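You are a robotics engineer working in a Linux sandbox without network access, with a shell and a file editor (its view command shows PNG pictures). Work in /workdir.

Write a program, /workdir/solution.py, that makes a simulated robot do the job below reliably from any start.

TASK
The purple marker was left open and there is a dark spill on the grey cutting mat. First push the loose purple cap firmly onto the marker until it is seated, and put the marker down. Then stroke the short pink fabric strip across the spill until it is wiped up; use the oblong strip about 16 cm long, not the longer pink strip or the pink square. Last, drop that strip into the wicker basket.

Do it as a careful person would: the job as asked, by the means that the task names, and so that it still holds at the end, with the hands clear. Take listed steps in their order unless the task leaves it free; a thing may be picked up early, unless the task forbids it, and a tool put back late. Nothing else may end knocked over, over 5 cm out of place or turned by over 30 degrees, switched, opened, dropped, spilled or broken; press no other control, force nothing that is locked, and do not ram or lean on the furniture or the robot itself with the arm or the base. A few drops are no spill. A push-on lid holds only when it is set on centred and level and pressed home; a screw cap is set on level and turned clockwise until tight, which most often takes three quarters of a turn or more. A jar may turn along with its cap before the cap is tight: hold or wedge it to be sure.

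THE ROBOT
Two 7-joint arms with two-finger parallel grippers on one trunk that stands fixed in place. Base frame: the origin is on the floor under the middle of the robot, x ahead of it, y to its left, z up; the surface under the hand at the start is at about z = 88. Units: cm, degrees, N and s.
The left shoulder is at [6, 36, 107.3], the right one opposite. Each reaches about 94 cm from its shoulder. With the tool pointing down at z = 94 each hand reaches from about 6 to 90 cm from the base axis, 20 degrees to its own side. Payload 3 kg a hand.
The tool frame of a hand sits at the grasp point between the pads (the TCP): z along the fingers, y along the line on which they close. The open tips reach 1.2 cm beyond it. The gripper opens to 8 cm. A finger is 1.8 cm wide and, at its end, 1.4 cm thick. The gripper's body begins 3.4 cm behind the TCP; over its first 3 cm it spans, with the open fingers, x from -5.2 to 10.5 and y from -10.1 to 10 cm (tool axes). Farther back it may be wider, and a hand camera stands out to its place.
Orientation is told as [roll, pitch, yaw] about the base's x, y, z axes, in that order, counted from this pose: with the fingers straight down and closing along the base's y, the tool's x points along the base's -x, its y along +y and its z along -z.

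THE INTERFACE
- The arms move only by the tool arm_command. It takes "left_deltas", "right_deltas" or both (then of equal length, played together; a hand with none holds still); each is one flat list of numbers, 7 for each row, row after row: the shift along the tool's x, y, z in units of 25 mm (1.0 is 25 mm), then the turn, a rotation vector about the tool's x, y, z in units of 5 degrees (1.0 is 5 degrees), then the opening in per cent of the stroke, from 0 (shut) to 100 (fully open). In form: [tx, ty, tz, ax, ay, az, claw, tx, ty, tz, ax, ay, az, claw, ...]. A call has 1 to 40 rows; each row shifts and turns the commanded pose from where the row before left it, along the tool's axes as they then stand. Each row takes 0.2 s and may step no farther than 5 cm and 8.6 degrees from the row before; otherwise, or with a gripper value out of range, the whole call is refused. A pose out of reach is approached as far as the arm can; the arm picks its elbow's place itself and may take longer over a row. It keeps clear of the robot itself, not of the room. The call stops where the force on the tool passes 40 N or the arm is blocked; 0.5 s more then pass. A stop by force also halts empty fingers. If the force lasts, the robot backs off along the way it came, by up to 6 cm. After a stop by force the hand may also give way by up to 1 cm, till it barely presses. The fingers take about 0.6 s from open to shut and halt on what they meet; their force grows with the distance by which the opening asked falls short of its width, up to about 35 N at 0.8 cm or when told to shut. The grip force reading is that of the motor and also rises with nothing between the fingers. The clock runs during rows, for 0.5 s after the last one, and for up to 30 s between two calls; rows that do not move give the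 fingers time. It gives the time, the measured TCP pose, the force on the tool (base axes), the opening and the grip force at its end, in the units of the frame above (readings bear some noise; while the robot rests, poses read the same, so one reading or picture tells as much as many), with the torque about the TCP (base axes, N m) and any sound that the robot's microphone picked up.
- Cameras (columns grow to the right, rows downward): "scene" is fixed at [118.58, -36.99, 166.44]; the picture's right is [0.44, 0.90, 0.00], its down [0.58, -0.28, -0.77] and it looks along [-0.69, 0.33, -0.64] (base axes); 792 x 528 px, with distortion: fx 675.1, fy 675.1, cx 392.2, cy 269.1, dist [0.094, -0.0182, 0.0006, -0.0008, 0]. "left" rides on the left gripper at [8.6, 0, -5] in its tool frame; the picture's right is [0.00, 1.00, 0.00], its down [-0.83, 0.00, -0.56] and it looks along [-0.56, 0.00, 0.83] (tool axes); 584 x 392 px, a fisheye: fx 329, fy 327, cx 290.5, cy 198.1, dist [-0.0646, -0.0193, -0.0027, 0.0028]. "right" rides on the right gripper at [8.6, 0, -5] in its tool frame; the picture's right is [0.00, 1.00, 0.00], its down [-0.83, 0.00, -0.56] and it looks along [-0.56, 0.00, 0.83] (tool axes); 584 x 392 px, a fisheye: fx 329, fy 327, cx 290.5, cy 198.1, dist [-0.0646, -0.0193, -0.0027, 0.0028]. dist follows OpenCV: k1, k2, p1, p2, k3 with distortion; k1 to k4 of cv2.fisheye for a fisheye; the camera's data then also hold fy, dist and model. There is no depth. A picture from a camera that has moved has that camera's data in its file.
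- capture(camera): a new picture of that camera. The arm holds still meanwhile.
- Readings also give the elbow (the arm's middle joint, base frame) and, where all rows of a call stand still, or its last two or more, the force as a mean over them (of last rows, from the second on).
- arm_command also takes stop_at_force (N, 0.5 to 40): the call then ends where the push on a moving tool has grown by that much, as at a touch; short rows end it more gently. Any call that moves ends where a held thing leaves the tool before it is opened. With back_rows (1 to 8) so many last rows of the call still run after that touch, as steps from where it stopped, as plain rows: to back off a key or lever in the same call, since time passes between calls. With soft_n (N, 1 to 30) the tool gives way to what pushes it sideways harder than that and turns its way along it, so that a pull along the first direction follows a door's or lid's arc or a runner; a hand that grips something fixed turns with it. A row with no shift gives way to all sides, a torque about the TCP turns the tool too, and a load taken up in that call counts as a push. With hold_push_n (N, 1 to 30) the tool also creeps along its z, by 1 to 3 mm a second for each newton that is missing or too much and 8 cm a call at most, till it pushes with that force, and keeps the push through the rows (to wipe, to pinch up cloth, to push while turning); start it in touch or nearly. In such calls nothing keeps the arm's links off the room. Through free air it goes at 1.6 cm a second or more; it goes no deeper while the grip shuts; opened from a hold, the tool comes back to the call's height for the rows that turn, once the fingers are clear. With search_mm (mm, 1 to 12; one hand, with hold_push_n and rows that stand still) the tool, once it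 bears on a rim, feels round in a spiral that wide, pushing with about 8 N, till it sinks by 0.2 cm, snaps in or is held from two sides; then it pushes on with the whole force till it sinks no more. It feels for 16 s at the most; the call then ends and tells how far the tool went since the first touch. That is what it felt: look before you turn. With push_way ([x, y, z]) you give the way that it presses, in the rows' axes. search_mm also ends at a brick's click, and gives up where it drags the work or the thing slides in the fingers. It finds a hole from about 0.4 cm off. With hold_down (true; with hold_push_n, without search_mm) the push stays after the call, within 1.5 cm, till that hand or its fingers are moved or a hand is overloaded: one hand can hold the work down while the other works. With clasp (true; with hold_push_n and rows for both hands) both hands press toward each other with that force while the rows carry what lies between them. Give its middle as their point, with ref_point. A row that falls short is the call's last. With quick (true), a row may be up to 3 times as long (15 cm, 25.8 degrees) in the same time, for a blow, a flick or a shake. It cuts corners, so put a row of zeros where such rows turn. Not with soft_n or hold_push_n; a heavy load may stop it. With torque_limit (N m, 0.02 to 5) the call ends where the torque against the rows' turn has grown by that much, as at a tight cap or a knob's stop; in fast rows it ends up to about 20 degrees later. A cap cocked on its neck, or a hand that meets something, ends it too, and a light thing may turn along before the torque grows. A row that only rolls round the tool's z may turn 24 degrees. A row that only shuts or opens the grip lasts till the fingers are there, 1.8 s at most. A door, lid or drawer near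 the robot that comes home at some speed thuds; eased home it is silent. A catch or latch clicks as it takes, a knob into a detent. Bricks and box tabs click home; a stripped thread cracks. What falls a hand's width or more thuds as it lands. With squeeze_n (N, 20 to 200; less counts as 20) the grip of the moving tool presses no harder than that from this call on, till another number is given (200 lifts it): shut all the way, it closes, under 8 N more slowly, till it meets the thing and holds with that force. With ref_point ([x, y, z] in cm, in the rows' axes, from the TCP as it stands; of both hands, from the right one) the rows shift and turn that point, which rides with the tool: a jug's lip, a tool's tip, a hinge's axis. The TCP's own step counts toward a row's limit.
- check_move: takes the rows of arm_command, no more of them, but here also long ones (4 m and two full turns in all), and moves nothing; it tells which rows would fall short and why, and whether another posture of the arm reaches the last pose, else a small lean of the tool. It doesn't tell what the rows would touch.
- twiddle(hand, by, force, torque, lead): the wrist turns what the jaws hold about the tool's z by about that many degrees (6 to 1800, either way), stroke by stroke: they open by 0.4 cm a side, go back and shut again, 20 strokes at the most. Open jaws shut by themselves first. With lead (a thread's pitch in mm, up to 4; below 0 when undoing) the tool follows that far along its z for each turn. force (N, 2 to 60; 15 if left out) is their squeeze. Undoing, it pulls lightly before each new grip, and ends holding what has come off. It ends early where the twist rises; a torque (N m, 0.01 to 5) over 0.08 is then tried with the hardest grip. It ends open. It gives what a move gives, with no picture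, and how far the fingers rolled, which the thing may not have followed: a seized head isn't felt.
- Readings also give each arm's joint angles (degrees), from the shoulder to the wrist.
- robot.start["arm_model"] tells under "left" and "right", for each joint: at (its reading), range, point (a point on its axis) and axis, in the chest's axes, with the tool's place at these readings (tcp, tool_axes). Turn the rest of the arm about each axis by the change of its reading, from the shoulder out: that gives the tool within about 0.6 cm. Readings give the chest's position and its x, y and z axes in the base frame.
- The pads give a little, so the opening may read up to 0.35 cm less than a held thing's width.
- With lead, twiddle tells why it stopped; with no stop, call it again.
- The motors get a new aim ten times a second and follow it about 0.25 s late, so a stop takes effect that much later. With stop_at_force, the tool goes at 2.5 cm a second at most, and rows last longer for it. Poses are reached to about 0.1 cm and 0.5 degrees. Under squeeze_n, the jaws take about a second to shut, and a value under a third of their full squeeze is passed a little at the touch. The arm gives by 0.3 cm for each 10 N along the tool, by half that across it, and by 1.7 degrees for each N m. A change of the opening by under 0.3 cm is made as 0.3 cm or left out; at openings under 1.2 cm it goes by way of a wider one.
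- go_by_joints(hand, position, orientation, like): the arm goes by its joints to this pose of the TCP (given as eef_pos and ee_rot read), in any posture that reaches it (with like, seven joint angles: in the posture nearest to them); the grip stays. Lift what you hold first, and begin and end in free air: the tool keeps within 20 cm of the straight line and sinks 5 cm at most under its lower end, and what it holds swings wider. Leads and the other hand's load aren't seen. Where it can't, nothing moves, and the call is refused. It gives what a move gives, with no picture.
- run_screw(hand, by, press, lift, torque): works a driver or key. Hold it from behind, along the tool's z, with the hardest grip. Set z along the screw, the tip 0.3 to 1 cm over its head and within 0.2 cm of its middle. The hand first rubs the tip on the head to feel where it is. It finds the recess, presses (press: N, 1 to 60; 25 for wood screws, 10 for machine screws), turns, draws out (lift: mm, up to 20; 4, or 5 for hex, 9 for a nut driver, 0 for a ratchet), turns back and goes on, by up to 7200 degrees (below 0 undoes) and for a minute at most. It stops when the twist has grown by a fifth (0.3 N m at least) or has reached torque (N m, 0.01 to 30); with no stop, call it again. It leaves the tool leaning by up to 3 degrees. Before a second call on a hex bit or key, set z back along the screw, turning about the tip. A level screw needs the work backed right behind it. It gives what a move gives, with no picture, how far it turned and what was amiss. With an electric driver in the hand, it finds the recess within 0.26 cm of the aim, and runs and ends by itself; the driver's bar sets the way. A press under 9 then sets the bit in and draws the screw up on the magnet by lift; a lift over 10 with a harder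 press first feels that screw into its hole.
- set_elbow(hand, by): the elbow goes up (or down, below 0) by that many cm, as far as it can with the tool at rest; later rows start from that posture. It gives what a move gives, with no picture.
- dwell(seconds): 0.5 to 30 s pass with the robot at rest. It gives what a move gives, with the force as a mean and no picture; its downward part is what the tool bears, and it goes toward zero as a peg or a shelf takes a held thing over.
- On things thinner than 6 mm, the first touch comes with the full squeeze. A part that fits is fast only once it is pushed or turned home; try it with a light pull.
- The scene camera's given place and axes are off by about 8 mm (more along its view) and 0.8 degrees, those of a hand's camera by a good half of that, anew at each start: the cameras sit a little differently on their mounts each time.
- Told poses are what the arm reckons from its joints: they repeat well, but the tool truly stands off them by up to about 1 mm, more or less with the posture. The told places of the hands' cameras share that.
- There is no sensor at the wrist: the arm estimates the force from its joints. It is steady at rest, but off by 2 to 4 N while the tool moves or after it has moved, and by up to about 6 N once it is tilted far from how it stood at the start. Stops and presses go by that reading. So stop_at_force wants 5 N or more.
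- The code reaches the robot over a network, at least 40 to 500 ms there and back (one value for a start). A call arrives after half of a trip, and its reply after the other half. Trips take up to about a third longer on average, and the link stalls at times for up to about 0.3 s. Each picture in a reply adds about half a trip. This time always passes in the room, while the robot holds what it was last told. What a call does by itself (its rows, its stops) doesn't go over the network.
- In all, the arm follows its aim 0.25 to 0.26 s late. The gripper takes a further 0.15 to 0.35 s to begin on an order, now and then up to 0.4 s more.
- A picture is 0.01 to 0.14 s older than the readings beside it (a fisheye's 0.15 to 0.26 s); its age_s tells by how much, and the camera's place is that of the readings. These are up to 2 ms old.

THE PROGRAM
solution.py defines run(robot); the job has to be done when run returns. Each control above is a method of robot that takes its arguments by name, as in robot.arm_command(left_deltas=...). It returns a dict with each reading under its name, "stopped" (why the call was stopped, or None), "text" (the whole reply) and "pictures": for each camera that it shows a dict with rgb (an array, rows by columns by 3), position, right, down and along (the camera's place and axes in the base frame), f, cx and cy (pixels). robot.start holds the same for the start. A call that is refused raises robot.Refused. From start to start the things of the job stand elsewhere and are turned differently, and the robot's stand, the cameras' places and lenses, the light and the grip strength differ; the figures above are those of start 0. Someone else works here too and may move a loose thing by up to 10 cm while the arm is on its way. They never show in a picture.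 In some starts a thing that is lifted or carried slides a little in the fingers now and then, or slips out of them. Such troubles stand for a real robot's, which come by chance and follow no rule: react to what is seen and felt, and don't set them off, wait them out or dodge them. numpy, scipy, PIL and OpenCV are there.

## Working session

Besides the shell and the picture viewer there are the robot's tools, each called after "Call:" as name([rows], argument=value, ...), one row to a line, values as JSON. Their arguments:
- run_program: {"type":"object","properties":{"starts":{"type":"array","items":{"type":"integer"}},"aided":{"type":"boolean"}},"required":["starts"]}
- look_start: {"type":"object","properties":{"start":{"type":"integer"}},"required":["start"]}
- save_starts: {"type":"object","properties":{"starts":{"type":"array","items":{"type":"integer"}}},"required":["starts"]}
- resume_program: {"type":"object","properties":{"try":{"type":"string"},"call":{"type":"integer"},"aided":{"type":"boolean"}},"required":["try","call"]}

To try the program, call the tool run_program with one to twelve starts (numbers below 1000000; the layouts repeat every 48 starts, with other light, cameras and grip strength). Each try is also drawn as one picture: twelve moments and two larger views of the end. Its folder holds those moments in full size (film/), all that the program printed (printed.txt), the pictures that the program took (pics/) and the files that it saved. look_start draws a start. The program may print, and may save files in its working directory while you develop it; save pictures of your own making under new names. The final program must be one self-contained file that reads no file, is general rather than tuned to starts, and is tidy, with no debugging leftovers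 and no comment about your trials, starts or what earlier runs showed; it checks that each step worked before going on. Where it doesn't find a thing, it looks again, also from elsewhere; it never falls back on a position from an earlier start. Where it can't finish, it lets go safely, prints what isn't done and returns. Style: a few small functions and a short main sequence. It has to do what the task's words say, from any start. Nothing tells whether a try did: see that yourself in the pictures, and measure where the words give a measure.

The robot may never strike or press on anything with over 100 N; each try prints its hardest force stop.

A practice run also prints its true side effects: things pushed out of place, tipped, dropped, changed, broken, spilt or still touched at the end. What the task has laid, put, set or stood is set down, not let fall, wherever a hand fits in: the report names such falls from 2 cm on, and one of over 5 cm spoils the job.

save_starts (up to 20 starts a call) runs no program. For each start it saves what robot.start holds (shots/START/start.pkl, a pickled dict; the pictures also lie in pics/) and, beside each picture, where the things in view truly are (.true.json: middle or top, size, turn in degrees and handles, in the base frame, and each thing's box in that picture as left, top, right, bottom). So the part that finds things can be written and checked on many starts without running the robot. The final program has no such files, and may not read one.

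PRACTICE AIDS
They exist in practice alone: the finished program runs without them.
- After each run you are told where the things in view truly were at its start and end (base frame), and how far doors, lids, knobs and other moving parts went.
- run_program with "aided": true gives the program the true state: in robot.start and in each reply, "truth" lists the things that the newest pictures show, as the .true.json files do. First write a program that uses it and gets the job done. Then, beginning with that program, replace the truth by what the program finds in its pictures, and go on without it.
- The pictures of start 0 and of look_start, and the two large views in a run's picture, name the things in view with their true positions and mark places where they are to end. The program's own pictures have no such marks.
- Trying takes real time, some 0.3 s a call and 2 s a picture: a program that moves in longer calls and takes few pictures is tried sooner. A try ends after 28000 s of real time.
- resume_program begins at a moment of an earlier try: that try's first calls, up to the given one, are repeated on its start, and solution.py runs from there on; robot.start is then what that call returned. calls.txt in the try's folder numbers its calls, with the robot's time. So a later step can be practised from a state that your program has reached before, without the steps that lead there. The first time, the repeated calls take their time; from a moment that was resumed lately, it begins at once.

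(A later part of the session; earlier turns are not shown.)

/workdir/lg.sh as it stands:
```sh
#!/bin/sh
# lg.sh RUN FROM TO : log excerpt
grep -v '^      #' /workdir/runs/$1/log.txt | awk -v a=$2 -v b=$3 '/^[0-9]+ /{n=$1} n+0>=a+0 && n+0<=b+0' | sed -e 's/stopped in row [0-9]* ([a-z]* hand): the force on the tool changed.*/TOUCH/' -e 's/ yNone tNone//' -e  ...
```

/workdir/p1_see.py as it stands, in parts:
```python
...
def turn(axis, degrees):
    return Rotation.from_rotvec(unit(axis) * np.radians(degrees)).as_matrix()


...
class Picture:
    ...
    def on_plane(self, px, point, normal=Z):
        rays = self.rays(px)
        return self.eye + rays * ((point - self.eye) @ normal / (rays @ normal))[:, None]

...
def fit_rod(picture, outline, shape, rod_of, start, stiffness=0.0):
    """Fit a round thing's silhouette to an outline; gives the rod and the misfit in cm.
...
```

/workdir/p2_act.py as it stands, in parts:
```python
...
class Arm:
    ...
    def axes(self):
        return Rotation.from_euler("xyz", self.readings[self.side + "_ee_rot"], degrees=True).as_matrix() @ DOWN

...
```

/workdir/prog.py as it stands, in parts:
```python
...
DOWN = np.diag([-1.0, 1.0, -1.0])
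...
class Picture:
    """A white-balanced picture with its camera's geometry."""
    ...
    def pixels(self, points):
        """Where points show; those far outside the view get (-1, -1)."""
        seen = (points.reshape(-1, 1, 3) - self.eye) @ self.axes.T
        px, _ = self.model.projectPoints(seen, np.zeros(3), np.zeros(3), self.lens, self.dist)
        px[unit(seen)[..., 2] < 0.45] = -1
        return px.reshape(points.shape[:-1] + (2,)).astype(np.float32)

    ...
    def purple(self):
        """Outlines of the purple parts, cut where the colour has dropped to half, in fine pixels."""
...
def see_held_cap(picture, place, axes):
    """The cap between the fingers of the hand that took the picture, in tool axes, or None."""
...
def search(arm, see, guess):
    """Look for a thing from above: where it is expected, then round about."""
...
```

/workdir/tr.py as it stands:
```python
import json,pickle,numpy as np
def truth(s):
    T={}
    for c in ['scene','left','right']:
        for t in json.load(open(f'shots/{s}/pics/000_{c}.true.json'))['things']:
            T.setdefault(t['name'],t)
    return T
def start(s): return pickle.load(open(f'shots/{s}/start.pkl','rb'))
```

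Call:
resume_program(try="runs/010_start5", call=17, aided=true)

```text
start 5: the program ran to its end; ended at 28 s after 2 calls; force stops 0; side effects: marker/cap is still touched; picture: runs/011_start5/film.png
truly, at the start (base frame, cm): purple fabric marker middle [38.8, 9.5, 88.5], turned -85.0 degrees; short pink fabric strip middle [75.5, 16.0, 88.3], its own corners [[72.2, 23.9, 88.3], [72.4, 7.9, 88.3], [78.7, 8.1, 88.3], [78.5, 24.1, 88.3]], 100% lying open; wicker basket middle [43.1, -17.6, 93.5], turned -125.0 degrees; thread tension dial middle [73.4, -29.8, 112.3], turned to 90.0 degrees (shut 0.0, open 180.0); thread take-up lever middle [74.9, -33.3, 114.1], slid to 0.0 (shut -0.1, open 4.0); start and stop key middle [73.9, -29.1, 105.5], slid to -0.0 (shut 0.0, open 0.3); backstitch key middle [74.2, -31.5, 105.5], slid to -0.0 (shut 0.0, open 0.3); blue star square middle [55.7, -12.9, 88.0], its own corners [[49.0, -8.3, 88.0], [51.1, -19.5, 88.0], [62.3, -17.6, 88.0], [60.2, -6.4, 88.0]], 100% lying open; presser bar middle [79.9, -30.1, 102.3], slid to 0.8 (shut 0.0, open 0.8); green dotted scrap middle [46.0, -13.6, 88.9], its own corners [[44.1, -9.7, 88.9], [43.0, -16.6, 88.9], [47.9, -17.5, 88.9], [49.0, -10.6, 88.9]], 100% lying open; bobbin cover middle [71.7, -30.9, 95.5], slid to 0.0 (shut 0.0, open 3.4); bobbin middle [68.6, -17.2, 88.6], turned -84.0 degrees; bobbin middle [73.6, -30.8, 94.7], turned -84.0 degrees; pink flower square middle [56.5, -26.9, 88.0], its own corners [[51.0, -21.0, 88.0], [50.7, -32.4, 88.0], [62.0, -32.8, 88.0], [62.4, -21.4, 88.0]], 100% lying open; bobbin middle [72.9, -18.0, 88.6], turned -84.0 degrees; presser foot middle [79.4, -30.2, 97.3], slid to -0.0 (shut 0.0, open 0.4)
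truly, at the end (base frame, cm): purple fabric marker middle [34.5, 18.2, 88.5], turned 102.0 degrees; short pink fabric strip middle [75.5, 16.0, 88.3], its own corners [[72.2, 23.9, 88.3], [72.4, 7.9, 88.3], [78.7, 8.1, 88.3], [78.5, 24.1, 88.3]], 100% lying open; wicker basket middle [43.1, -17.6, 93.5], turned -125.0 degrees; purple marker cap middle [49.9, 48.1, 102.0], turned -84.0 degrees; green dotted scrap middle [46.0, -13.6, 88.9], its own corners [[44.1, -9.7, 88.9], [43.0, -16.6, 88.9], [47.9, -17.5, 88.9], [49.0, -10.6, 88.9]], 100% lying open; blue and cream quilt unit middle [66.5, 60.0, 88.3], its own corners [[52.5, 64.2, 88.3], [53.7, 53.3, 88.3], [80.1, 55.9, 88.3], [79.0, 66.7, 88.3]], 100% lying open; clear quilting ruler middle [63.2, 66.4, 88.5], turned -85.0 degrees; blue star square middle [55.7, -12.9, 88.0], its own corners [[49.0, -8.3, 88.0], [51.1, -19.5, 88.0], [62.3, -17.6, 88.0], [60.2, -6.4, 88.0]], 100% lying open; grey cutting mat middle [74.6, 55.2, 88.1], turned -84.0 degrees; red dotted scrap middle [41.1, -22.4, 88.8], its own corners [[43.5, -18.8, 88.9], [37.0, -21.3, 88.8], [38.6, -26.0, 88.8], [45.2, -23.5, 88.9]], 100% lying open; bobbin middle [68.6, -17.2, 88.6], turned -84.0 degrees; pink flower square middle [56.5, -26.9, 88.0], its own corners [[51.0, -21.0, 88.0], [50.7, -32.4, 88.0], [62.0, -32.8, 88.0], [62.4, -21.4, 88.0]], 100% lying open; blue fabric offcut middle [81.0, 15.7, 88.3], its own corners [[79.1, 20.7, 88.3], [80.9, 8.8, 88.3], [84.6, 9.3, 88.3], [82.4, 15.9, 88.3]], 100% lying open; long pink fabric strip middle [51.4, 89.2, 88.3], its own corners [[39.5, 89.3, 88.3], [41.2, 83.2, 88.3], [62.8, 89.2, 88.3], [62.0, 95.3, 88.3]], 100% lying open; bobbin middle [72.9, -18.0, 88.6], turned -84.0 degrees
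truly, parts that move: thread tension dial turns from 0 (shut) to 180 (open) degrees: 90 at the start, 90 to 90 on the way, 90 at the end; thread take-up lever slides from -1 (shut) to 40 (open) mm: 0 at the start, 0 to 0 on the way, 0 at the end; start and stop key slides from 0 (shut) to 3 (open) mm: -0 at the start, -0 to -0 on the way, -0 at the end; backstitch key slides from 0 (shut) to 3 (open) mm: -0 at the start, -0 to -0 on the way, -0 at the end; presser bar slides from 0 (shut) to 8 (open) mm: 8 at the start, 8 to 8 on the way, 8 at the end; bobbin cover slides from 0 (shut) to 34 (open) mm: 0 at the start, 0 to 0 on the way, 0 at the end; presser foot slides from 0 (shut) to 4 (open) mm: -0 at the start, -0 to -0 on the way, -0 at the end
None [('purple fabric marker', [34.5, 18.2, 88.5], 102.0, 90), ('purple marker cap', [49.9, 48.1, 102.0], -84.0, 0)]
None [('purple fabric marker', [34.5, 18.2, 88.5], 102.0, 90), ('purple marker cap', [49.9, 48.1, 102.0], -84.0, 0)]
```

```bash
cd /workdir && ./lg.sh 010_start20 0 30 230; for r in runs/009* runs/010*; do echo $r $(grep -m2 'pick>rise' $r/log.txt | sed -e 's/.*gap/gap/' -e 's/ q .*//'); done; ls runs/010_start20/pics | head -30
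```

```text
      TRUE mk [41.5,-12.4,88.5] y-94.0 t90 | cap [37.9,-2.1,89.8] y-94.0 t0
      -> camera_shift [0.12,0.14,0.17] 0.0s
      -> camera_shift [-0.04,0.41,-0.14] 0.0s
      -> see_marker ([41.5,-12.11,88.55] [1.0,-0.09,0.0]) 0.0s
      -> see_spill ([58.67,-7.58,88.3] [0.23,0.97,0.0] [4.22,4.02] 11.66) 0.1s
      -> see_strip ([78.09,-12.49,88.3] [0.17,0.99,0.0] [16.06,6.49] 95.26) 0.0s
      -> see_cap ([37.09,-3.4,89.8] [-0.0,-0.0,-1.0]) 0.1s
      -> see_basket ([33.6,-63.2,99.0] [0.16,0.99,0.0]) 0.3s
1 t3.1 L take_cap>approach>travel rows 8  [37.04,-3.38,103.0] [0.2,0.1,0.1] F [0.7,-0.1,0.2] gap 2.96 8.0 gf 0.1 
2 capture left take_cap>approach
      TRUE mk [41.5,-12.4,88.5] y-94.0 t90 | cap [37.9,-2.1,89.8] y-94.0 t0
      -> see_cap ([37.78,-1.99,89.8] [-0.0,-0.0,-1.0]) 0.0s
3 t4.4 L take_cap>approach>travel rows 2  [37.78,-2.03,96.49] [-0.2,-0.1,0.0] F [1.1,-0.3,2.3] gap 2.96 8.0 gf 0.0 
4 capture left take_cap>approach
      TRUE mk [41.5,-12.4,88.5] y-94.0 t90 | cap [37.9,-2.1,89.8] y-94.0 t0
      -> see_cap ([37.75,-2.13,89.8] [-0.0,-0.0,-1.0]) 0.0s
5 t5.7 L take_cap>pick rows 2  [37.84,-2.12,94.38] [-0.2,-0.1,0.1] F [0.2,0.4,1.4] gap 2.96 8.0 gf 0.1 
6 t7.7 L take_cap>pick rows 1 {'stop_at_force': 8} [37.73,-2.13,90.92] [0.1,0.2,0.0] F [0.5,0.4,1.6] gap 2.96 8.0 gf 0.0 
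7 t9.1 L take_cap>pick>grip rows 1  [37.74,-2.13,90.92] [0.1,0.2,0.0] F [0.5,0.5,1.6] gap 1.2 8.0 gf 21.0 
8 t10.1 L take_cap>pick>rise rows 2  [37.7,-2.11,96.58] [0.1,0.2,0.0] F [0.3,-1.0,0.9] gap 1.2 8.0 gf 0.0 
9 t10.9 L travel rows 15  [37.7,-2.11,98.47] [0.1,0.2,0.1] F [1.4,-0.3,-0.3] gap 0.0 8.0 gf 16.6 stopped in row 1 (left hand): the held thing left the tool; the commanded pose is now the measured one
!! Trying to cap the marker and put it down: the left hand lost what it held.
10 t12.4 L take_cap>approach>travel rows 2  [37.75,-2.13,103.01] [0.0,0.0,0.0] F [1.5,-0.2,-0.1] gap 3.0 8.0 gf 0.1 
11 capture left take_cap>approach
      TRUE mk [41.5,-12.4,88.5] y-94.0 t90 | cap [40.1,-3.3,88.6] y82.0 t90
      -> see_cap ([39.97,-3.26,88.6] [-0.99,0.15,0.0]) 0.0s
12 t13.7 L take_cap>approach>travel rows 2  [39.96,-3.29,96.49] [0.1,0.2,0.0] F [1.0,0.7,1.6] gap 3.0 8.0 gf 0.0 
13 capture left take_cap>approach
      TRUE mk [41.5,-12.4,88.5] y-94.0 t90 | cap [40.1,-3.3,88.6] y82.0 t90
      -> see_cap ([40.05,-3.32,88.6] [-0.99,0.16,0.0]) 0.0s
14 t15.0 L take_cap>pick rows 2  [40.09,-3.28,94.37] [0.0,0.1,0.0] F [2.1,-1.3,1.5] gap 3.0 8.0 gf 0.2 
15 t17.0 L take_cap>pick rows 1 {'stop_at_force': 8} [40.09,-3.3,90.96] [-0.3,-0.3,0.0] F [1.3,0.7,1.1] gap 3.0 8.0 gf 0.1 
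16 t18.4 L take_cap>pick>grip rows 1  [40.09,-3.31,90.96] [-0.3,-0.3,0.0] F [1.4,0.8,1.0] gap 0.0 8.0 gf 16.6 
17 t19.4 L take_cap>pick>rise rows 2  [40.02,-3.34,96.53] [-0.3,-0.3,0.0] F [0.3,-0.8,0.4] gap 0.0 8.0 gf 16.9 
!! Trying to cap the marker and put it down: the fingers did not close on it.
18 t20.4 L take_cap>approach>travel rows 2  [40.07,-3.34,102.9] [0.0,0.1,0.0] F [1.1,-0.1,1.2] gap 3.0 8.0 gf 0.2 
19 capture left take_cap>approach
      TRUE mk [41.5,-12.4,88.5] y-94.0 t90 | cap [40.1,-3.3,88.6] y82.0 t90
      -> see_cap ([39.96,-3.22,88.6] [-0.99,0.16,0.0]) 0.1s
20 t21.7 L take_cap>approach>travel rows 2  [39.97,-3.24,96.55] [0.0,0.1,0.0] F [-0.4,0.5,1.5] gap 3.0 8.0 gf 0.0 
21 capture left take_cap>approach
      TRUE mk [41.5,-12.4,88.5] y-94.0 t90 | cap [40.1,-3.3,88.6] y82.0 t90
      -> see_cap ([40.14,-3.3,88.6] [-0.99,0.16,0.0]) 0.0s
22 t23.0 L take_cap>pick rows 2  [40.13,-3.26,94.36] [0.0,0.1,0.1] F [0.8,0.2,0.4] gap 3.0 8.0 gf 0.0 
23 t25.0 L take_cap>pick rows 1 {'stop_at_force': 8} [40.12,-3.27,90.95] [0.4,-0.3,0.0] F [0.3,-0.5,-0.2] gap 3.0 8.0 gf 0.1 
24 t26.2 L take_cap>pick>grip rows 1  [40.12,-3.27,90.96] [0.4,-0.3,0.0] F [0.3,-0.5,-0.3] gap 0.0 8.0 gf 16.4 
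25 t27.3 L take_cap>pick>rise rows 2  [40.14,-3.27,96.46] [0.4,-0.2,0.0] F [1.8,0.7,-1.1] gap 0.0 8.0 gf 16.3 
!! Trying to cap the marker and put it down: the fingers did not close on it.
26 t28.3 L take_cap>approach>travel rows 2  [40.15,-3.29,103.1] [-0.1,0.0,0.1] F [1.5,0.2,0.8] gap 3.0 8.0 gf 0.0 
27 capture left take_cap>approach
      TRUE mk [41.5,-12.4,88.5] y-94.0 t90 | cap [40.1,-3.3,88.6] y82.0 t90
      -> see_cap ([39.98,-3.28,88.6] [-0.98,0.18,0.0]) 0.0s
28 t29.5 L take_cap>approach>travel rows 2  [40.01,-3.27,96.41] [0.0,0.0,0.0] F [1.4,0.0,1.0] gap 3.0 8.0 gf 0.2 
29 capture left take_cap>approach
      TRUE mk [41.5,-12.4,88.5] y-94.0 t90 | cap [40.1,-3.3,88.6] y82.0 t90
      -> see_cap ([40.12,-3.33,88.6] [-0.99,0.16,0.0]) 0.0s
30 t30.8 L take_cap>pick rows 2  [40.08,-3.31,94.37] [0.0,0.1,0.0] F [0.0,0.0,1.3] gap 3.0 8.0 gf 0.1 
runs/009_start0 gap 1.2 8.0 gf 35.0 gap 1.2 0.94 gf 34.9
runs/009_start13 gap 1.22 8.0 gf 39.5 gap 1.22 0.93 gf 38.9
runs/010_start1 gap 1.19 7.99 gf 29.1 gap 1.19 0.92 gf 28.8
runs/010_start2 gap 1.2 8.0 gf 24.6 gap 1.2 0.92 gf 24.9
runs/010_start20 gap 1.2 8.0 gf 0.0 gap 0.0 8.0 gf 16.9
runs/010_start29 gap 1.2 8.0 gf 44.4 gap 1.2 0.88 gf 45.0
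runs/010_start3 gap 1.18 8.02 gf 25.9 gap 1.18 0.91 gf 25.6
runs/010_start4 gap 1.19 8.01 gf 39.0 gap 1.19 0.9 gf 38.9
runs/010_start5 gap 1.2 8.0 gf 31.3 gap 1.2 0.0 gf 24.4
runs/010_start6 gap 1.19 7.99 gf 37.8 gap 1.19 0.9 gf 38.1
000_left.json
000_left.png
000_right.json
000_right.png
000_scene.json
000_scene.png
002_left.json
002_left.png
004_left.json
004_left.png
013_left.json
013_left.png
015_left.json
015_left.png
022_left.json
022_left.png
024_left.json
024_left.png
032_left.json
032_left.png
034_left.json
034_left.png
041_left.json
041_left.png
043_left.json
043_left.png
050_left.json
050_left.png
052_left.json
052_left.png
```

```bash
cd /workdir && for r in 010_start2 010_start3 010_start6 009_start13; do echo == $r; grep -v '^      #' runs/$r/log.txt | grep -A14 'see_held_cap' | sed -e 's/close_marker>//' -e 's/ | strip.*//' -e 's/ q \[[^]]*\]//' | cut -c1-420 | head -34; done
```

```text
== 010_start2
      -> see_held_cap ([0.43,-0.0,0.79] [-0.12,-0.0,0.99]) 0.0s
      -> see_held_marker ([44.01,9.97,102.22] [0.31,0.85,0.42]) 0.0s
24 t43.1 L push_cap_on rows 3  [47.51,18.03,106.3] [-65.3,2.4,-26.1] F [-1.2,-1.5,-1.9] gap 1.2 0.92 gf 24.6 
25 t45.4 L push_cap_on rows 10 {'stop_at_force': 5} [46.79,16.46,105.51] [-65.3,2.5,-26.1] F [-2.8,0.6,-2.4] gap 1.2 0.92 gf 25.4 stopped in row 7 (left hand): the force on the tool changed by as much as was asked; the commanded pose now lies on the row's line, as far along as th
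26 t51.0 L push_cap_on rows 3 {'hold_push_n': 27, 'search_mm': 3} [46.29,14.96,104.44] [-64.7,2.0,-25.4] F [0.2,-0.6,-0.9] gap 1.2 0.92 gf 25.0 the left tool went since the first touch: [-0.56, -1.29, -0.9]; heard: snap; stopped in row 3 (left hand): it sank and bears again, or is held from two sides; the commanded pose is now the measured one
27 t52.5 L push_cap_on>grip rows 1  [46.3,15.0,104.45] [-64.7,2.0,-25.3] F [-0.8,-1.6,-0.4] gap 2.98 0.92 gf 0.1 
28 t54.4 L push_cap_on rows 5  [50.97,27.7,110.98] [-65.3,2.1,-26.6] F [0.0,-0.7,-1.1] gap 2.98 0.92 gf 0.1 
29 t57.4 L travel rows 10  [50.03,47.96,109.13] [-0.1,0.1,0.1] F [-0.2,-0.2,-0.5] gap 2.98 0.92 gf 0.1 
30 t60.1 R put_marker_down>set_down>travel rows 9  [40.82,9.69,92.45] [-0.2,-0.1,6.8] F [-1.0,-2.1,1.6] gap 2.98 0.9 gf 24.8 
31 t62.6 R put_marker_down>set_down rows 1 {'stop_at_force': 6} [40.95,9.7,89.48] [0.2,0.2,6.3] F [-0.4,0.5,2.5] gap 2.98 0.9 gf 24.8 stopped in row 1 (right hand): the force on the tool changed by as much as was asked; the commanded pose now lies on the row's line, as far along as t
32 t64.1 R put_marker_down>set_down>grip rows 1  [40.95,9.7,89.47] [0.2,0.2,6.4] F [-0.2,0.6,1.8] gap 2.98 3.0 gf 0.0 
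33 t65.8 R put_marker_down>set_down>rise rows 4  [40.93,9.68,98.53] [0.2,0.2,6.4] F [-0.9,-0.8,-0.1] gap 2.98 3.0 gf 0.1 
34 capture right close_marker
      TRUE mk [40.8,9.7,88.6] y-83.0 t89
!! front [3.78677154 1.43487239] 7.560632083140114
== 010_start3
      -> see_held_cap ([0.17,-0.0,0.9] [-0.09,0.0,1.0]) 0.0s
      -> see_held_marker ([43.94,9.95,102.17] [0.32,0.85,0.41]) 0.0s
24 t32.7 L push_cap_on rows 3  [47.32,18.25,106.19] [-65.7,1.7,-25.2] F [-0.2,1.8,-0.1] gap 1.18 0.91 gf 25.8 
25 t34.8 L push_cap_on rows 10 {'stop_at_force': 5} [46.54,16.43,105.28] [-65.7,1.7,-25.1] F [-0.2,0.9,-0.4] gap 1.18 0.91 gf 26.7 stopped in row 8 (left hand): the force on the tool changed by as much as was asked; the commanded pose now lies on the row's line, as far along as th
26 t40.1 L push_cap_on rows 3 {'hold_push_n': 27, 'search_mm': 3} [45.93,14.51,103.97] [-64.2,1.2,-24.7] F [-0.8,1.0,-2.0] gap 1.18 0.91 gf 25.9 the left tool went since the first touch: [-0.6, -1.7, -1.22]; heard: snap; stopped in row 3 (left hand): it sank and bears again, or is held from two sides; the commanded pose is now the measured one
27 t41.3 L push_cap_on>grip rows 1  [45.92,14.53,103.98] [-64.2,1.2,-24.8] F [-1.5,0.0,-1.3] gap 2.96 0.91 gf 0.0 
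28 t43.1 L push_cap_on rows 6  [50.83,27.83,110.92] [-65.5,1.5,-25.4] F [-1.0,-0.6,0.6] gap 2.96 0.91 gf 0.2 
29 t45.7 L travel rows 10  [49.99,48.05,109.04] [-0.4,0.1,0.0] F [-1.0,-0.2,-0.2] gap 2.96 0.91 gf 0.1 
30 t48.8 R put_marker_down>set_down>travel rows 13  [39.02,16.79,92.39] [-0.1,0.1,6.1] F [0.7,-0.3,0.2] gap 2.96 0.91 gf 26.3 
31 t50.6 R put_marker_down>set_down rows 1 {'stop_at_force': 6} [39.0,16.66,89.45] [-0.1,0.1,6.1] F [0.3,-0.3,2.2] gap 2.96 0.91 gf 26.5 
32 t51.8 R put_marker_down>set_down>grip rows 1  [39.0,16.68,89.34] [0.2,-0.1,6.1] F [0.7,0.4,-0.1] gap 2.96 3.0 gf 0.1 
33 t53.1 R put_marker_down>set_down>rise rows 4  [38.99,16.68,98.49] [0.2,-0.1,6.1] F [-0.3,0.8,-0.6] gap 2.96 3.0 gf 0.2 
34 capture right close_marker
      TRUE mk [38.7,16.6,88.6] y-84.0 t90
!! front [3.79284644 1.40489244] 7.601593667356695
== 010_start6
      -> see_held_cap ([0.04,0.0,1.16] [-0.02,-0.0,1.0]) 0.0s
      -> see_held_marker ([44.0,10.1,101.99] [0.31,0.84,0.43]) 0.0s
24 t41.9 L push_cap_on rows 3  [47.22,18.58,106.49] [-64.4,0.4,-21.3] F [-1.1,3.1,1.1] gap 1.19 0.9 gf 37.9 
25 t44.4 L push_cap_on rows 10 {'stop_at_force': 5} [46.56,16.68,105.4] [-64.4,0.4,-21.4] F [0.6,-0.4,-0.3] gap 1.19 0.9 gf 38.0 stopped in row 8 (left hand): the force on the tool changed by as much as was asked; the commanded pose now lies on the row's line, as far along as th
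26 t62.2 L push_cap_on rows 3 {'hold_push_n': 27, 'search_mm': 3} [46.17,15.81,104.78] [-64.1,-0.4,-21.6] F [2.5,7.7,6.5] gap 1.19 0.9 gf 38.2 the left tool went since the first touch: [-0.07, -0.04, -0.09]
27 t64.8 L push_cap_on rows 5  [50.67,27.75,111.09] [-64.6,1.2,-21.3] F [-3.4,0.3,0.5] gap 1.19 0.9 gf 37.7 
!! Trying to cap the marker and put it down: the cap did not snap on.
28 t65.8 R push_cap_on>travel rows 1  [43.97,9.99,103.0] [-0.1,-25.2,69.7] F [-0.6,1.5,-2.3] gap 1.19 0.9 gf 38.4 
29 t66.9 L push_cap_on rows 1  [50.75,28.38,111.36] [-64.4,-0.4,-20.4] F [-3.7,0.4,1.6] gap 1.19 0.9 gf 37.8 
30 t68.5 L push_cap_on rows 4  [48.25,21.57,107.92] [-65.0,0.0,-20.5] F [-0.7,3.2,1.1] gap 1.19 0.9 gf 37.7 
31 capture left push_cap_on
      TRUE mk [44.2,10.3,102.2] y-10.0 t64
      -> see_held_cap ([0.1,-0.0,1.09] [-0.03,-0.0,1.0]) 0.0s
      -> see_held_marker ([44.11,10.27,102.06] [0.31,0.84,0.44]) 0.0s
32 t70.5 L push_cap_on rows 3  [47.31,18.68,106.45] [-64.3,0.8,-21.6] F [0.1,1.8,0.6] gap 1.19 0.9 gf 37.6 
33 t73.4 L push_cap_on rows 10 {'stop_at_force': 5} [46.42,15.95,105.04] [-64.3,0.8,-22.1] F [-0.7,1.3,1.2] gap 1.19 0.9 gf 38.1 stopped in row 10 (left hand): the force on the tool changed by as much as was asked; the commanded pose now lies on the row's line, as far along as t
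34 t78.0 L push_cap_on rows 3 {'hold_push_n': 27, 'search_mm': 3} [46.28,15.08,104.36] [-63.8,0.6,-21.9] F [0.3,3.2,-0.1] gap 1.19 0.9 gf 38.0 the left tool went since the first touch: [-0.11, -0.69, -0.65]; heard: snap; stopped in row 3 (left hand): it sank and bears again, or is held from two sides; the commanded pose is now the measured one
35 t79.5 L push_cap_on>grip rows 1  [46.28,15.08,104.36] [-63.8,0.6,-21.9] F [-0.1,2.1,-0.6] gap 2.99 0.9 gf 0.1 
36 t81.8 L push_cap_on rows 6  [50.88,28.25,111.39] [-63.8,0.7,-21.9] F [-0.9,0.7,-0.5] gap 2.99 0.9 gf 0.0 
37 t84.5 L travel rows 9  [50.07,47.96,109.01] [-0.1,0.2,-0.1] F [0.8,-1.9,-0.9] gap 2.99 0.9 gf 0.0 
38 t88.2 R put_marker_down>set_down>travel rows 14  [40.89,13.6,92.33] [0.0,-0.1,5.0] F [2.1,-0.3,-0.1] gap 2.99 0.9 gf 37.9 
39 t90.1 R put_marker_down>set_down rows 1 {'stop_at_force': 6} [40.92,13.61,89.46] [0.0,0.0,5.1] F [0.3,0.1,3.3] gap 2.99 0.9 gf 37.9 
40 t91.5 R put_marker_down>set_down>grip rows 1  [40.92,13.6,89.34] [0.0,0.0,5.1] F [0.3,1.6,0.4] gap 2.99 2.99 gf 0.1 
41 t93.4 R put_marker_down>set_down>rise rows 4  [40.99,13.56,98.57] [0.0,0.0,5.1] F [0.5,0.2,-0.8] gap 2.99 2.99 gf 0.0 
42 capture right close_marker
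      TRUE mk [40.9,13.6,88.6] y-85.0 t89
!! front [3.92156029 1.40107894] 7.637707767793093
== 009_start13
      -> see_held_cap ([-0.03,-0.0,1.07] [0.0,-0.0,1.0]) 0.0s
      -> see_held_marker ([44.01,10.01,102.4] [0.31,0.85,0.41]) 0.0s
36 t47.8 L push_cap_on rows 3  [47.06,18.41,106.52] [-65.1,-0.1,-19.8] F [-1.1,1.6,1.2] gap 1.22 0.93 gf 39.0 
37 t50.3 L push_cap_on rows 10 {'stop_at_force': 5} [46.39,16.46,105.47] [-65.4,-0.4,-20.0] F [-1.7,-0.7,0.2] gap 1.22 0.93 gf 38.9 stopped in row 9 (left hand): the force on the tool changed by as much as was asked; the commanded pose now lies on the row's line, as far along as th
38 t61.6 L push_cap_on rows 3 {'hold_push_n': 20, 'search_mm': 3} [46.1,15.16,104.68] [-65.8,-0.4,-20.0] F [-1.1,1.8,1.4] gap 1.22 0.93 gf 39.3 the left tool went since the first touch: [-0.27, -1.09, -0.7]; stopped in row 3 (left hand): it sank and bears again, or is held from two sides; the commanded pose is now the measured one
39 t63.0 L push_cap_on rows 4  [48.14,21.41,107.9] [-65.8,-0.4,-20.0] F [-0.9,-0.1,2.2] gap 1.22 0.93 gf 39.1 
40 capture left push_cap_on
      TRUE mk [44.0,9.5,101.7] y-11.0 t64
      -> see_held_cap ([0.09,-0.0,0.97] [-0.03,0.0,1.0]) 0.0s
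      -> see_held_marker ([43.88,9.34,101.87] [0.32,0.85,0.42]) 0.0s
41 t64.4 L push_cap_on rows 3  [47.11,17.61,106.05] [-64.6,1.0,-22.1] F [-0.8,0.7,1.5] gap 1.22 0.93 gf 38.9 
42 t66.6 L push_cap_on rows 10 {'stop_at_force': 5} [46.38,15.71,105.0] [-65.1,0.8,-22.2] F [-0.4,0.2,0.8] gap 1.22 0.93 gf 39.3 stopped in row 8 (left hand): the force on the tool changed by as much as was asked; the commanded pose now lies on the row's line, as far along as th
43 t71.3 L push_cap_on rows 3 {'hold_push_n': 25, 'search_mm': 3} [45.96,14.3,103.96] [-64.8,0.3,-21.6] F [-1.0,1.0,2.5] gap 1.22 0.93 gf 39.1 the left tool went since the first touch: [-0.15, -0.55, -0.65]; heard: snap; stopped in row 3 (left hand): it sank and bears again, or is held from two sides; the commanded pose is now the measured one
44 t72.5 L push_cap_on>grip rows 1  [45.96,14.3,103.96] [-64.8,0.3,-21.6] F [-1.1,0.2,2.1] gap 3.01 0.93 gf 0.0 
45 t74.3 L push_cap_on rows 6  [50.73,27.28,110.81] [-64.9,0.7,-21.9] F [-1.4,0.2,0.3] gap 3.01 0.93 gf 0.1 
46 t76.9 L travel rows 10  [50.13,47.94,109.05] [-0.1,-0.1,-0.5] F [-2.2,-1.5,-0.4] gap 3.01 0.93 gf 0.0 
47 t80.3 R put_marker_down>set_down>travel rows 14  [38.02,9.86,92.38] [0.1,0.0,2.8] F [1.8,-0.7,-0.4] gap 3.01 0.93 gf 39.3 
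48 t82.1 R put_marker_down>set_down rows 1 {'stop_at_force': 6} [38.03,9.8,89.41] [0.1,0.3,2.3] F [1.3,0.8,1.9] gap 3.01 0.93 gf 39.0 
49 t83.0 R put_marker_down>set_down>grip rows 1  [38.01,9.78,89.27] [0.0,0.0,2.3] F [1.9,1.8,0.3] gap 3.01 3.01 gf 0.0 
50 t84.4 R put_marker_down>set_down>rise rows 4  [38.09,9.74,98.51] [0.0,0.0,2.3] F [1.2,0.2,-2.8] gap 3.01 3.01 gf 0.0 
51 capture right close_marker
      TRUE mk [38.0,9.8,88.6] y-88.0 t89
!! front [3.75961041 1.4238714 ] 7.5336960609173484
```

```bash
cd /workdir && python3 - <<'E'
import cv2,numpy as np,json
from prog import *
ims=[]
for n in ('013','015','024'):
    im=cv2.imread(f'runs/010_start20/pics/{n}_left.png'); d=json.load(open(f'runs/010_start20/pics/{n}_left.json')); d['rgb']=im[...,::-1]
    p=Picture(d); u,v=p.pixels(np.array([[40.1,-3.3,88.6]]))[0].astype(int)
    ims.append(cv2.resize(im[v-40:v+40,u-40:u+40],None,fx=5,fy=5,interpolation=cv2.INTER_CUBIC))
cv2.imwrite('v/a.png',np.hstack(ims))
E
```

```text
(no output)
```

View /workdir/v/a.png

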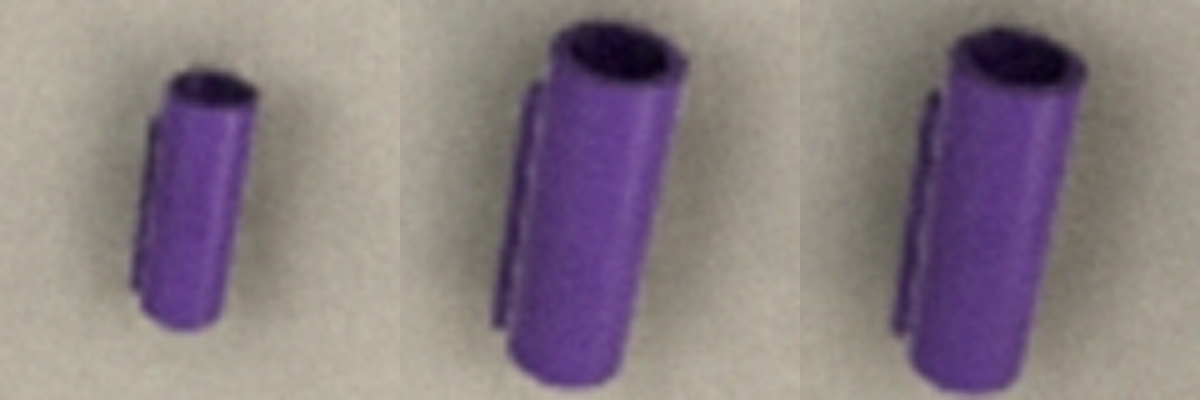

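```bash
cd /workdir && cat t_held.py | head -50; for r in 010_start1 010_start2 010_start3 010_start4 010_start5 010_start29 009_start0; do grep -B3 see_held_cap runs/$r/log.txt | grep -E 'TRUE|held_cap|#' | cut -c1-200; done
```

```text
from prog import *
import pickle
from tr import start
from pads import pose
np.set_printoptions(precision=2,suppress=True)
d=start(0)
t,R=pose(d,'left'); sh=camera_shift(Picture(d['pictures']['left']),t,R,8.0); print(sh)
def P(p,r): return np.array(p),Rotation.from_euler('xyz',r,degrees=True).as_matrix()@DOWN
Rp=P([47.94, 16.18, 101.08],[-0.2, -25.0, 70.0])
for f,L in [('im03_left_up',P([40.08, 25.19, 97.81],[0.0, 0.2, 2.0])),('im08_left_pre9',P([52.77, 29.65, 106.94],[-65.1, -0.1, -20.0])),('im09_left_pre',P([51.1, 25.2, 104.45],[-65.0, -0.1, -20.0]))]:
    p=Picture(pickle.load(open(f'runs/004_start0/{f}.pkl','rb'))['pictures']['left'],L[1]@sh)
    c=see_held_cap(p,*L); m=see_held_marker(p,*Rp)
    print(f,c,None if m is None else ((m.centre-Rp[0])@Rp[1],m.way@Rp[1]))
    if m: print(facing(m,Rp[1][:,1],c,1.0),L)
      # [48.3, 21.58, 107.82] [-64.8, -0.2, -20.5] [44.01, 9.99, 102.91] [0.1, -25.2, 70.1]
      TRUE mk [44.0,10.2,102.1] y-10.0 t65 | strip [78.9,10.5,88.3] yNone tNone | bask [48.7,-43.8,93.5] y-128.0 t0 | cap [48.1,20.5,107.4] y-113.0 t65
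      -> see_held_cap ([0.18,-0.0,1.09] [-0.07,-0.0,1.0]) 0.0s
      # [48.31, 21.51, 107.91] [-64.7, -0.7, -20.6] [44.01, 10.0, 103.02] [-0.6, -25.2, 70.2]
      TRUE mk [44.1,10.2,102.2] y-10.0 t65 | strip [79.4,17.3,88.3] yNone tNone | bask [43.0,-40.4,93.5] y-169.0 t0 | cap [48.1,20.6,107.5] y-95.0 t65
      -> see_held_cap ([0.43,-0.0,0.79] [-0.12,-0.0,0.99]) 0.0s
      # [48.29, 21.62, 107.73] [-64.7, -0.8, -20.5] [43.96, 10.03, 102.93] [-0.6, -25.0, 69.7]
      TRUE mk [44.1,10.1,102.1] y-11.0 t65 | strip [77.2,24.5,88.3] yNone tNone | bask [52.5,-33.1,93.5] y173.0 t0 | cap [48.2,20.7,107.3] y-95.0 t65
      -> see_held_cap ([0.17,-0.0,0.9] [-0.09,0.0,1.0]) 0.0s
      # [48.11, 21.77, 107.77] [-64.9, -0.1, -19.8] [43.92, 10.09, 102.88] [0.1, -25.1, 70.1]
      TRUE mk [44.0,10.2,102.0] y-10.0 t65 | strip [76.1,21.8,88.3] yNone tNone | bask [51.0,-22.9,93.5] y9.0 t0 | cap [47.9,20.9,107.3] y-92.0 t65
      -> see_held_cap ([0.05,0.0,1.04] [-0.02,0.0,1.0]) 0.0s
      # [48.32, 21.68, 107.82] [-65.1, 0.0, -20.2] [44.09, 10.07, 103.01] [-0.1, -25.1, 70.0]
      TRUE mk [44.1,10.2,102.2] y-154.0 t65 | strip [75.5,16.0,88.3] yNone tNone | bask [43.1,-17.6,93.5] y-125.0 t0 | cap [48.1,20.8,107.4] y-96.0 t65
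      -> see_held_cap ([-0.16,-0.0,1.13] [0.02,0.0,1.0]) 0.0s
      # [48.15, 21.62, 107.97] [-64.8, -0.2, -20.2] [43.9, 10.02, 103.04] [-0.4, -25.0, 69.8]
      TRUE mk [44.0,10.2,102.1] y-10.0 t63 | strip [75.3,19.4,88.3] yNone tNone | bask [35.8,-14.4,93.5] y-50.0 t0 | cap [47.8,20.7,107.5] y-111.0 t65
      -> see_held_cap ([0.08,0.0,1.1] [-0.01,0.0,1.0]) 0.0s
      # [48.17, 21.67, 107.82] [-65.2, -0.1, -20.2] [43.92, 9.98, 102.96] [-0.2, -24.9, 69.8]
      TRUE mk [44.0,10.1,102.2] y-10.0 t65 | strip [81.8,19.8,88.3] yNone tNone | bask [51.4,-35.5,93.5] y93.0 t0 | cap [47.9,20.7,107.3] y-104.0 t65
      -> see_held_cap ([0.08,0.0,1.14] [-0.01,0.0,1.0]) 0.0s
```

```bash
cd /workdir && cat > t_cap.py <<'E'
from prog import *
import json,re,glob,ast,sys
np.set_printoptions(precision=2,suppress=True)
def P(p,r): return np.array(p),Rotation.from_euler('xyz',r,degrees=True).as_matrix()@DOWN
def cases(runs):
    for r in runs:
        L=open(r+'/log.txt').read().split('\n')
        sh=[np.array(ast.literal_eval(l.split()[2])) for l in L if 'camera_shift' in l]
        for i,l in enumerate(L):
            if 'see_held_cap' in l:
                j=i
                while not L[j].startswith('      #'): j-=1
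                nums=[ast.literal_eval(x) for x in re.findall(r'\[[^]]*\]',L[j])]
                Lp,Rp=P(*nums[:2]),P(*nums[2:])
                tr=[x for x in L[j:i] if 'TRUE' in x]
                m=tr and re.search(r'cap (\[[^]]*\]) y(\S+)',tr[0]); mk=tr and re.search(r'mk (\[[^]]*\])',tr[0])
                best=None
                for f in glob.glob(r+'/pics/*_left.json'):
                    d=json.load(open(f)); e=np.linalg.norm(np.array(d['position'])-(Lp[0]+Lp[1]@[8.6,0,-5]))
                    if best is None or e<best[0]: best=e,f,d
                e,f,d=best; im=cv2.imread(f[:-4]+'png'); d['rgb']=im[...,::-1]
                yield r,im,Picture(d,Lp[1]@sh[0]),Lp,Rp,(np.array(ast.literal_eval(m[1])) if m else None),(m[2] if m else None),(np.array(ast.literal_eval(mk[1])) if mk else None)
if __name__=='__main__':
  ims=[]
  for r,im,p,Lp,Rp,t,yaw,mk in cases(sorted(glob.glob('runs/009*')+glob.glob('runs/010*'))):
    c=see_held_cap(p,*Lp)
    print(r,'fit',c.centre,c.way,'mouth',c.centre+1.8*c.way,'true',None if t is None else (t-Lp[0])@Lp[1],yaw)
    u,v=p.pixels(np.array([Lp[0]+Lp[1]@[0,0,1.1]]))[0].astype(int); k=2.5
    crop=cv2.resize(im[v-70:v+70,u-50:u+50],None,fx=k,fy=k,interpolation=cv2.INTER_CUBIC)
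    for o in p.purple(): cv2.polylines(crop,[((o+0.5-[u-50,v-70])*k).astype(np.int32)],True,(0,255,0),1)
    ims.append(crop)
  while len(ims)%6: ims.append(ims[0]*0)
  cv2.imwrite('v/a.png',np.vstack([np.hstack(ims[i:i+6]) for i in range(0,len(ims),6)]))
E
python3 t_cap.py
```

```text
runs/009_start0 fit [0.09 0.   1.14] [-0.02 -0.    1.  ] mouth [0.06 0.   2.94] true [-0.08  0.05  1.13] -104.0
runs/009_start13 fit [-0.05  0.    1.08] [ 0.01 -0.    1.  ] mouth [-0.03  0.    2.88] true [-0.02  0.06  1.02] -105.0
runs/009_start13 fit [ 0.07 -0.    0.98] [-0.03  0.    1.  ] mouth [ 0.02 -0.    2.78] true [-0.05  0.11  0.97] -105.0
runs/010_start1 fit [ 0.18 -0.    1.1 ] [-0.06 -0.    1.  ] mouth [ 0.06 -0.    2.9 ] true [-0.19 -0.08  1.16] -113.0
runs/010_start2 fit [ 0.4  -0.    0.81] [-0.11 -0.    0.99] mouth [ 0.2 -0.   2.6] true [-0.12 -0.02  1.01] -95.0
runs/010_start29 fit [ 0.08 -0.    1.1 ] [-0.01 -0.    1.  ] mouth [ 0.05 -0.    2.9 ] true [0.01 0.01 1.09] -111.0
runs/010_start3 fit [0.2  0.   0.88] [-0.1   0.    0.99] mouth [0.02 0.   2.67] true [-0.23  0.01  0.99] -95.0
runs/010_start4 fit [0.02 0.   1.07] [-0.01  0.    1.  ] mouth [0.   0.   2.87] true [-0.1   0.05  1.01] -92.0
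runs/010_start5 fit [-0.15 -0.    1.12] [0.02 0.   1.  ] mouth [-0.11 -0.    2.92] true [-0.1   0.    0.99] -96.0
runs/010_start6 fit [ 0.01 -0.    1.17] [-0.01 -0.    1.  ] mouth [-0.01 -0.    2.97] true [0.02 0.06 1.15] -96.0
runs/010_start6 fit [0.09 0.   1.1 ] [-0.03  0.    1.  ] mouth [0.03 0.   2.9 ] true [-0.01  0.04  1.15] -95.0Traceback (most recent call last):
  File "/workdir/t_cap.py", line 33, in <module>
    cv2.imwrite('v/a.png',np.vstack([np.hstack(ims[i:i+6]) for i in range(0,len(ims),6)]))
                                     ~~~~~~~~~^^^^^^^^^^^^
    return _nx.concatenate(arrs, 1, dtype=dtype, casting=casting)
           ~~~~~~~~~~~~~~~^^^^^^^^^^^^^^^^^^^^^^^^^^^^^^^^^^^^^^^
ValueError: all the input array dimensions except for the concatenation axis must match exactly, but along dimension 0, the array at index 0 has size 348 and the array at index 1 has size 350
```

View /workdir/v/a.png

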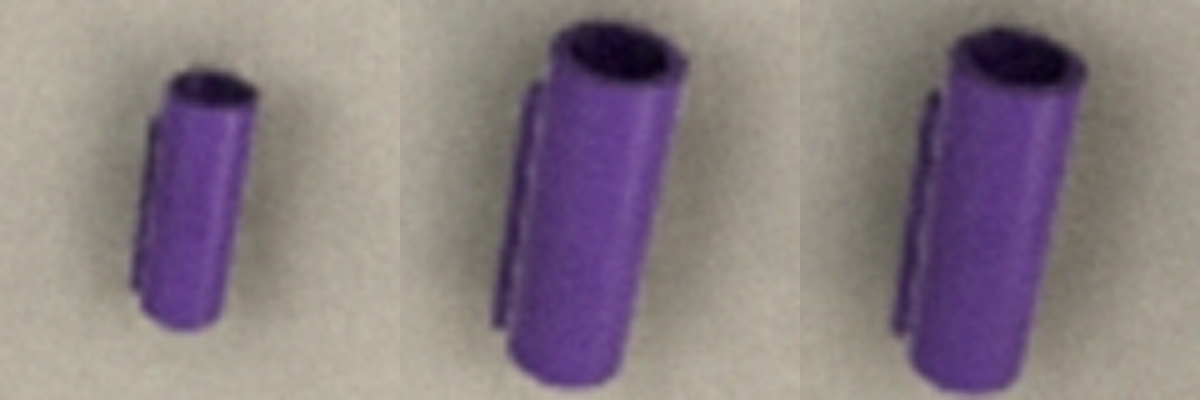

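```bash
cd /workdir && sed -i 's/im\[v-70:v+70,u-50:u+50\]/np.pad(im,((0,80),(0,0),(0,0)))[v-70:v+70,u-50:u+50]/' t_cap.py && python3 t_cap.py >/dev/null
```

```text
(no output)
```

View /workdir/v/a.png

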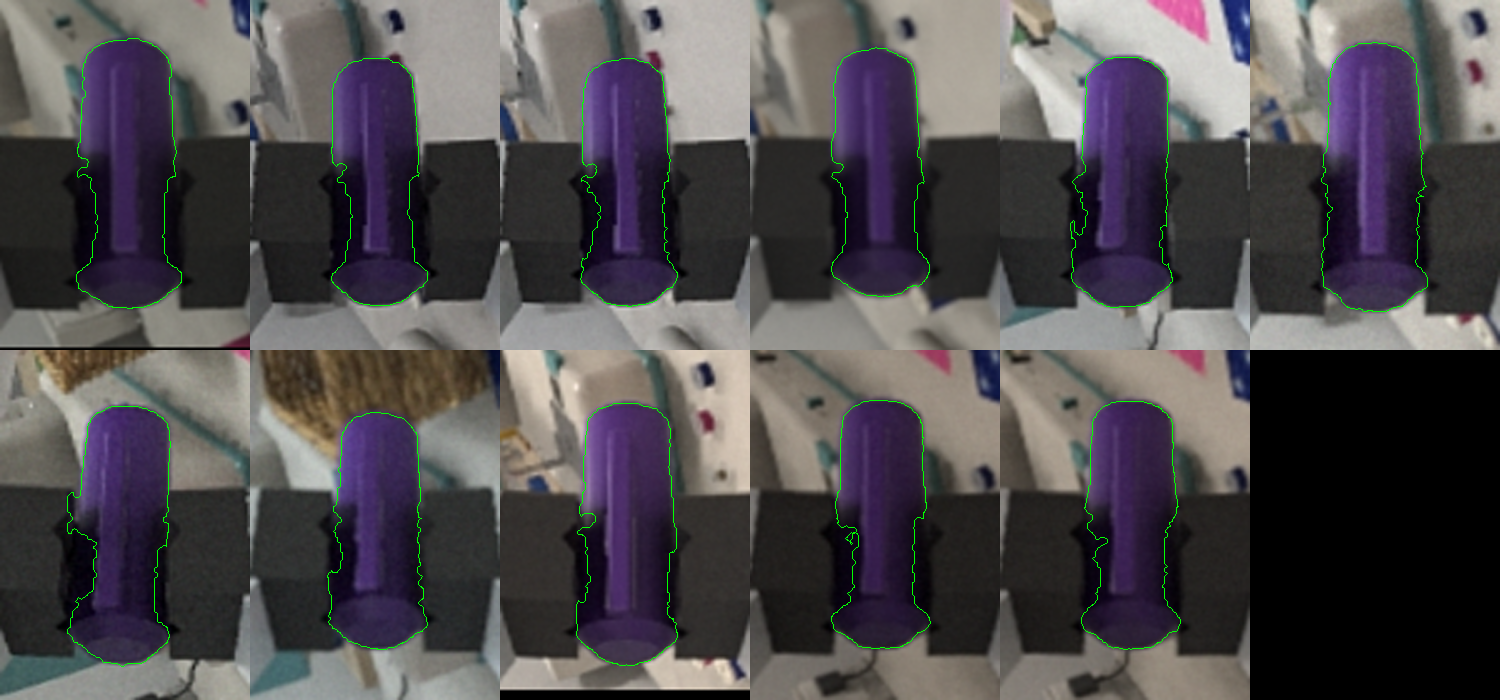

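```bash
cd /workdir && cat > t_cap2.py <<'E'
from t_cap import *
C=list(cases(sorted(glob.glob('runs/009*')+glob.glob('runs/010*'))))
def fit(p,place,axes,st,start=(0,1.1,0)):
    o=min(p.purple(),key=lambda o:np.linalg.norm((p.on_plane(o, place, axes[:, 0]).mean(0) - place) @ axes - Z))
    rod,mis=fit_rod(p,o,CAP,lambda n: Rod(place + axes @ [n[0], 0, n[1]], axes @ turn(Y, n[2])[:, 2]),np.array(start,float),st)
    return Rod((rod.centre - place) @ axes, rod.way @ axes),mis
for st in ([.1,.02,.004],[.3,.02,.02],[.6,.02,.03],[1,.02,.05],[2,.02,.1]):
  for start in ((0,1.1,0),(0.5,0.6,0),(0,1.1,12)):
    E=[]
    for r,im,p,Lp,Rp,t,yaw,mk in C:
        c,mis=fit(p,*Lp,st,start); t=(t-Lp[0])@Lp[1]
        E.append([*(c.centre+1.8*c.way-t-[0,0,1.8])[::2],np.degrees(np.arcsin(c.way[0])),mis])
    E=np.array(E); print(st,start,'mean',E.mean(0),'sd',E.std(0),'max',np.abs(E).max(0))
E
python3 t_cap2.py
```

```text
[0.1, 0.02, 0.004] (0, 1.1, 0) mean [ 0.11 -0.01 -1.88  0.02] sd [0.12 0.09 2.26 0.01] max [0.32 0.21 6.22 0.03]
[0.1, 0.02, 0.004] (0.5, 0.6, 0) mean [ 0.15 -0.07 -3.1   0.02] sd [0.12 0.1  2.18 0.01] max [0.35 0.25 6.77 0.03]
[0.1, 0.02, 0.004] (0, 1.1, 12) mean [ 0.09  0.01 -1.28  0.02] sd [0.12 0.1  2.51 0.01] max [0.32 0.21 6.07 0.03]
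[0.3, 0.02, 0.02] (0, 1.1, 0) mean [ 0.07  0.03 -0.87  0.02] sd [0.08 0.04 1.24 0.01] max [0.2  0.09 4.   0.03]
[0.3, 0.02, 0.02] (0.5, 0.6, 0) mean [ 0.16 -0.07 -3.03  0.02] sd [0.1  0.07 1.64 0.01] max [0.33 0.21 5.97 0.03]
[0.3, 0.02, 0.02] (0, 1.1, 12) mean [0.02 0.11 1.77 0.02] sd [0.1  0.07 2.63 0.01] max [0.2  0.22 5.56 0.03]
[0.6, 0.02, 0.03] (0, 1.1, 0) mean [ 0.06  0.04 -0.55  0.02] sd [0.07 0.03 0.81 0.01] max [0.17 0.09 2.83 0.04]
[0.6, 0.02, 0.03] (0.5, 0.6, 0) mean [ 0.22 -0.14 -4.35  0.02] sd [0.09 0.08 1.66 0.01] max [0.4  0.25 6.62 0.03]
[0.6, 0.02, 0.03] (0, 1.1, 12) mean [0.05 0.09 1.21 0.02] sd [0.07 0.04 1.63 0.01] max [0.17 0.16 3.21 0.04]
[1, 0.02, 0.05] (0, 1.1, 0) mean [ 0.06  0.05 -0.36  0.02] sd [0.06 0.02 0.57 0.01] max [0.17 0.09 2.01 0.04]
[1, 0.02, 0.05] (0.5, 0.6, 0) mean [ 0.27 -0.18 -4.91  0.02] sd [0.09 0.08 1.53 0.01] max [0.43 0.28 7.1  0.03]
[1, 0.02, 0.05] (0, 1.1, 12) mean [0.06 0.09 2.07 0.03] sd [0.07 0.06 2.57 0.01] max [0.17 0.24 8.92 0.04]
[2, 0.02, 0.1] (0, 1.1, 0) mean [ 0.07  0.05 -0.16  0.02] sd [0.07 0.02 0.27 0.01] max [0.19 0.09 0.92 0.04]
[2, 0.02, 0.1] (0.5, 0.6, 0) mean [ 0.35 -0.25 -5.83  0.03] sd [0.06 0.03 0.8  0.01] max [0.47 0.31 7.8  0.04]
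[2, 0.02, 0.1] (0, 1.1, 12) mean [0.07 0.17 8.4  0.04] sd [0.08 0.07 4.61 0.01] max [ 0.2   0.26 11.44  0.05]
```

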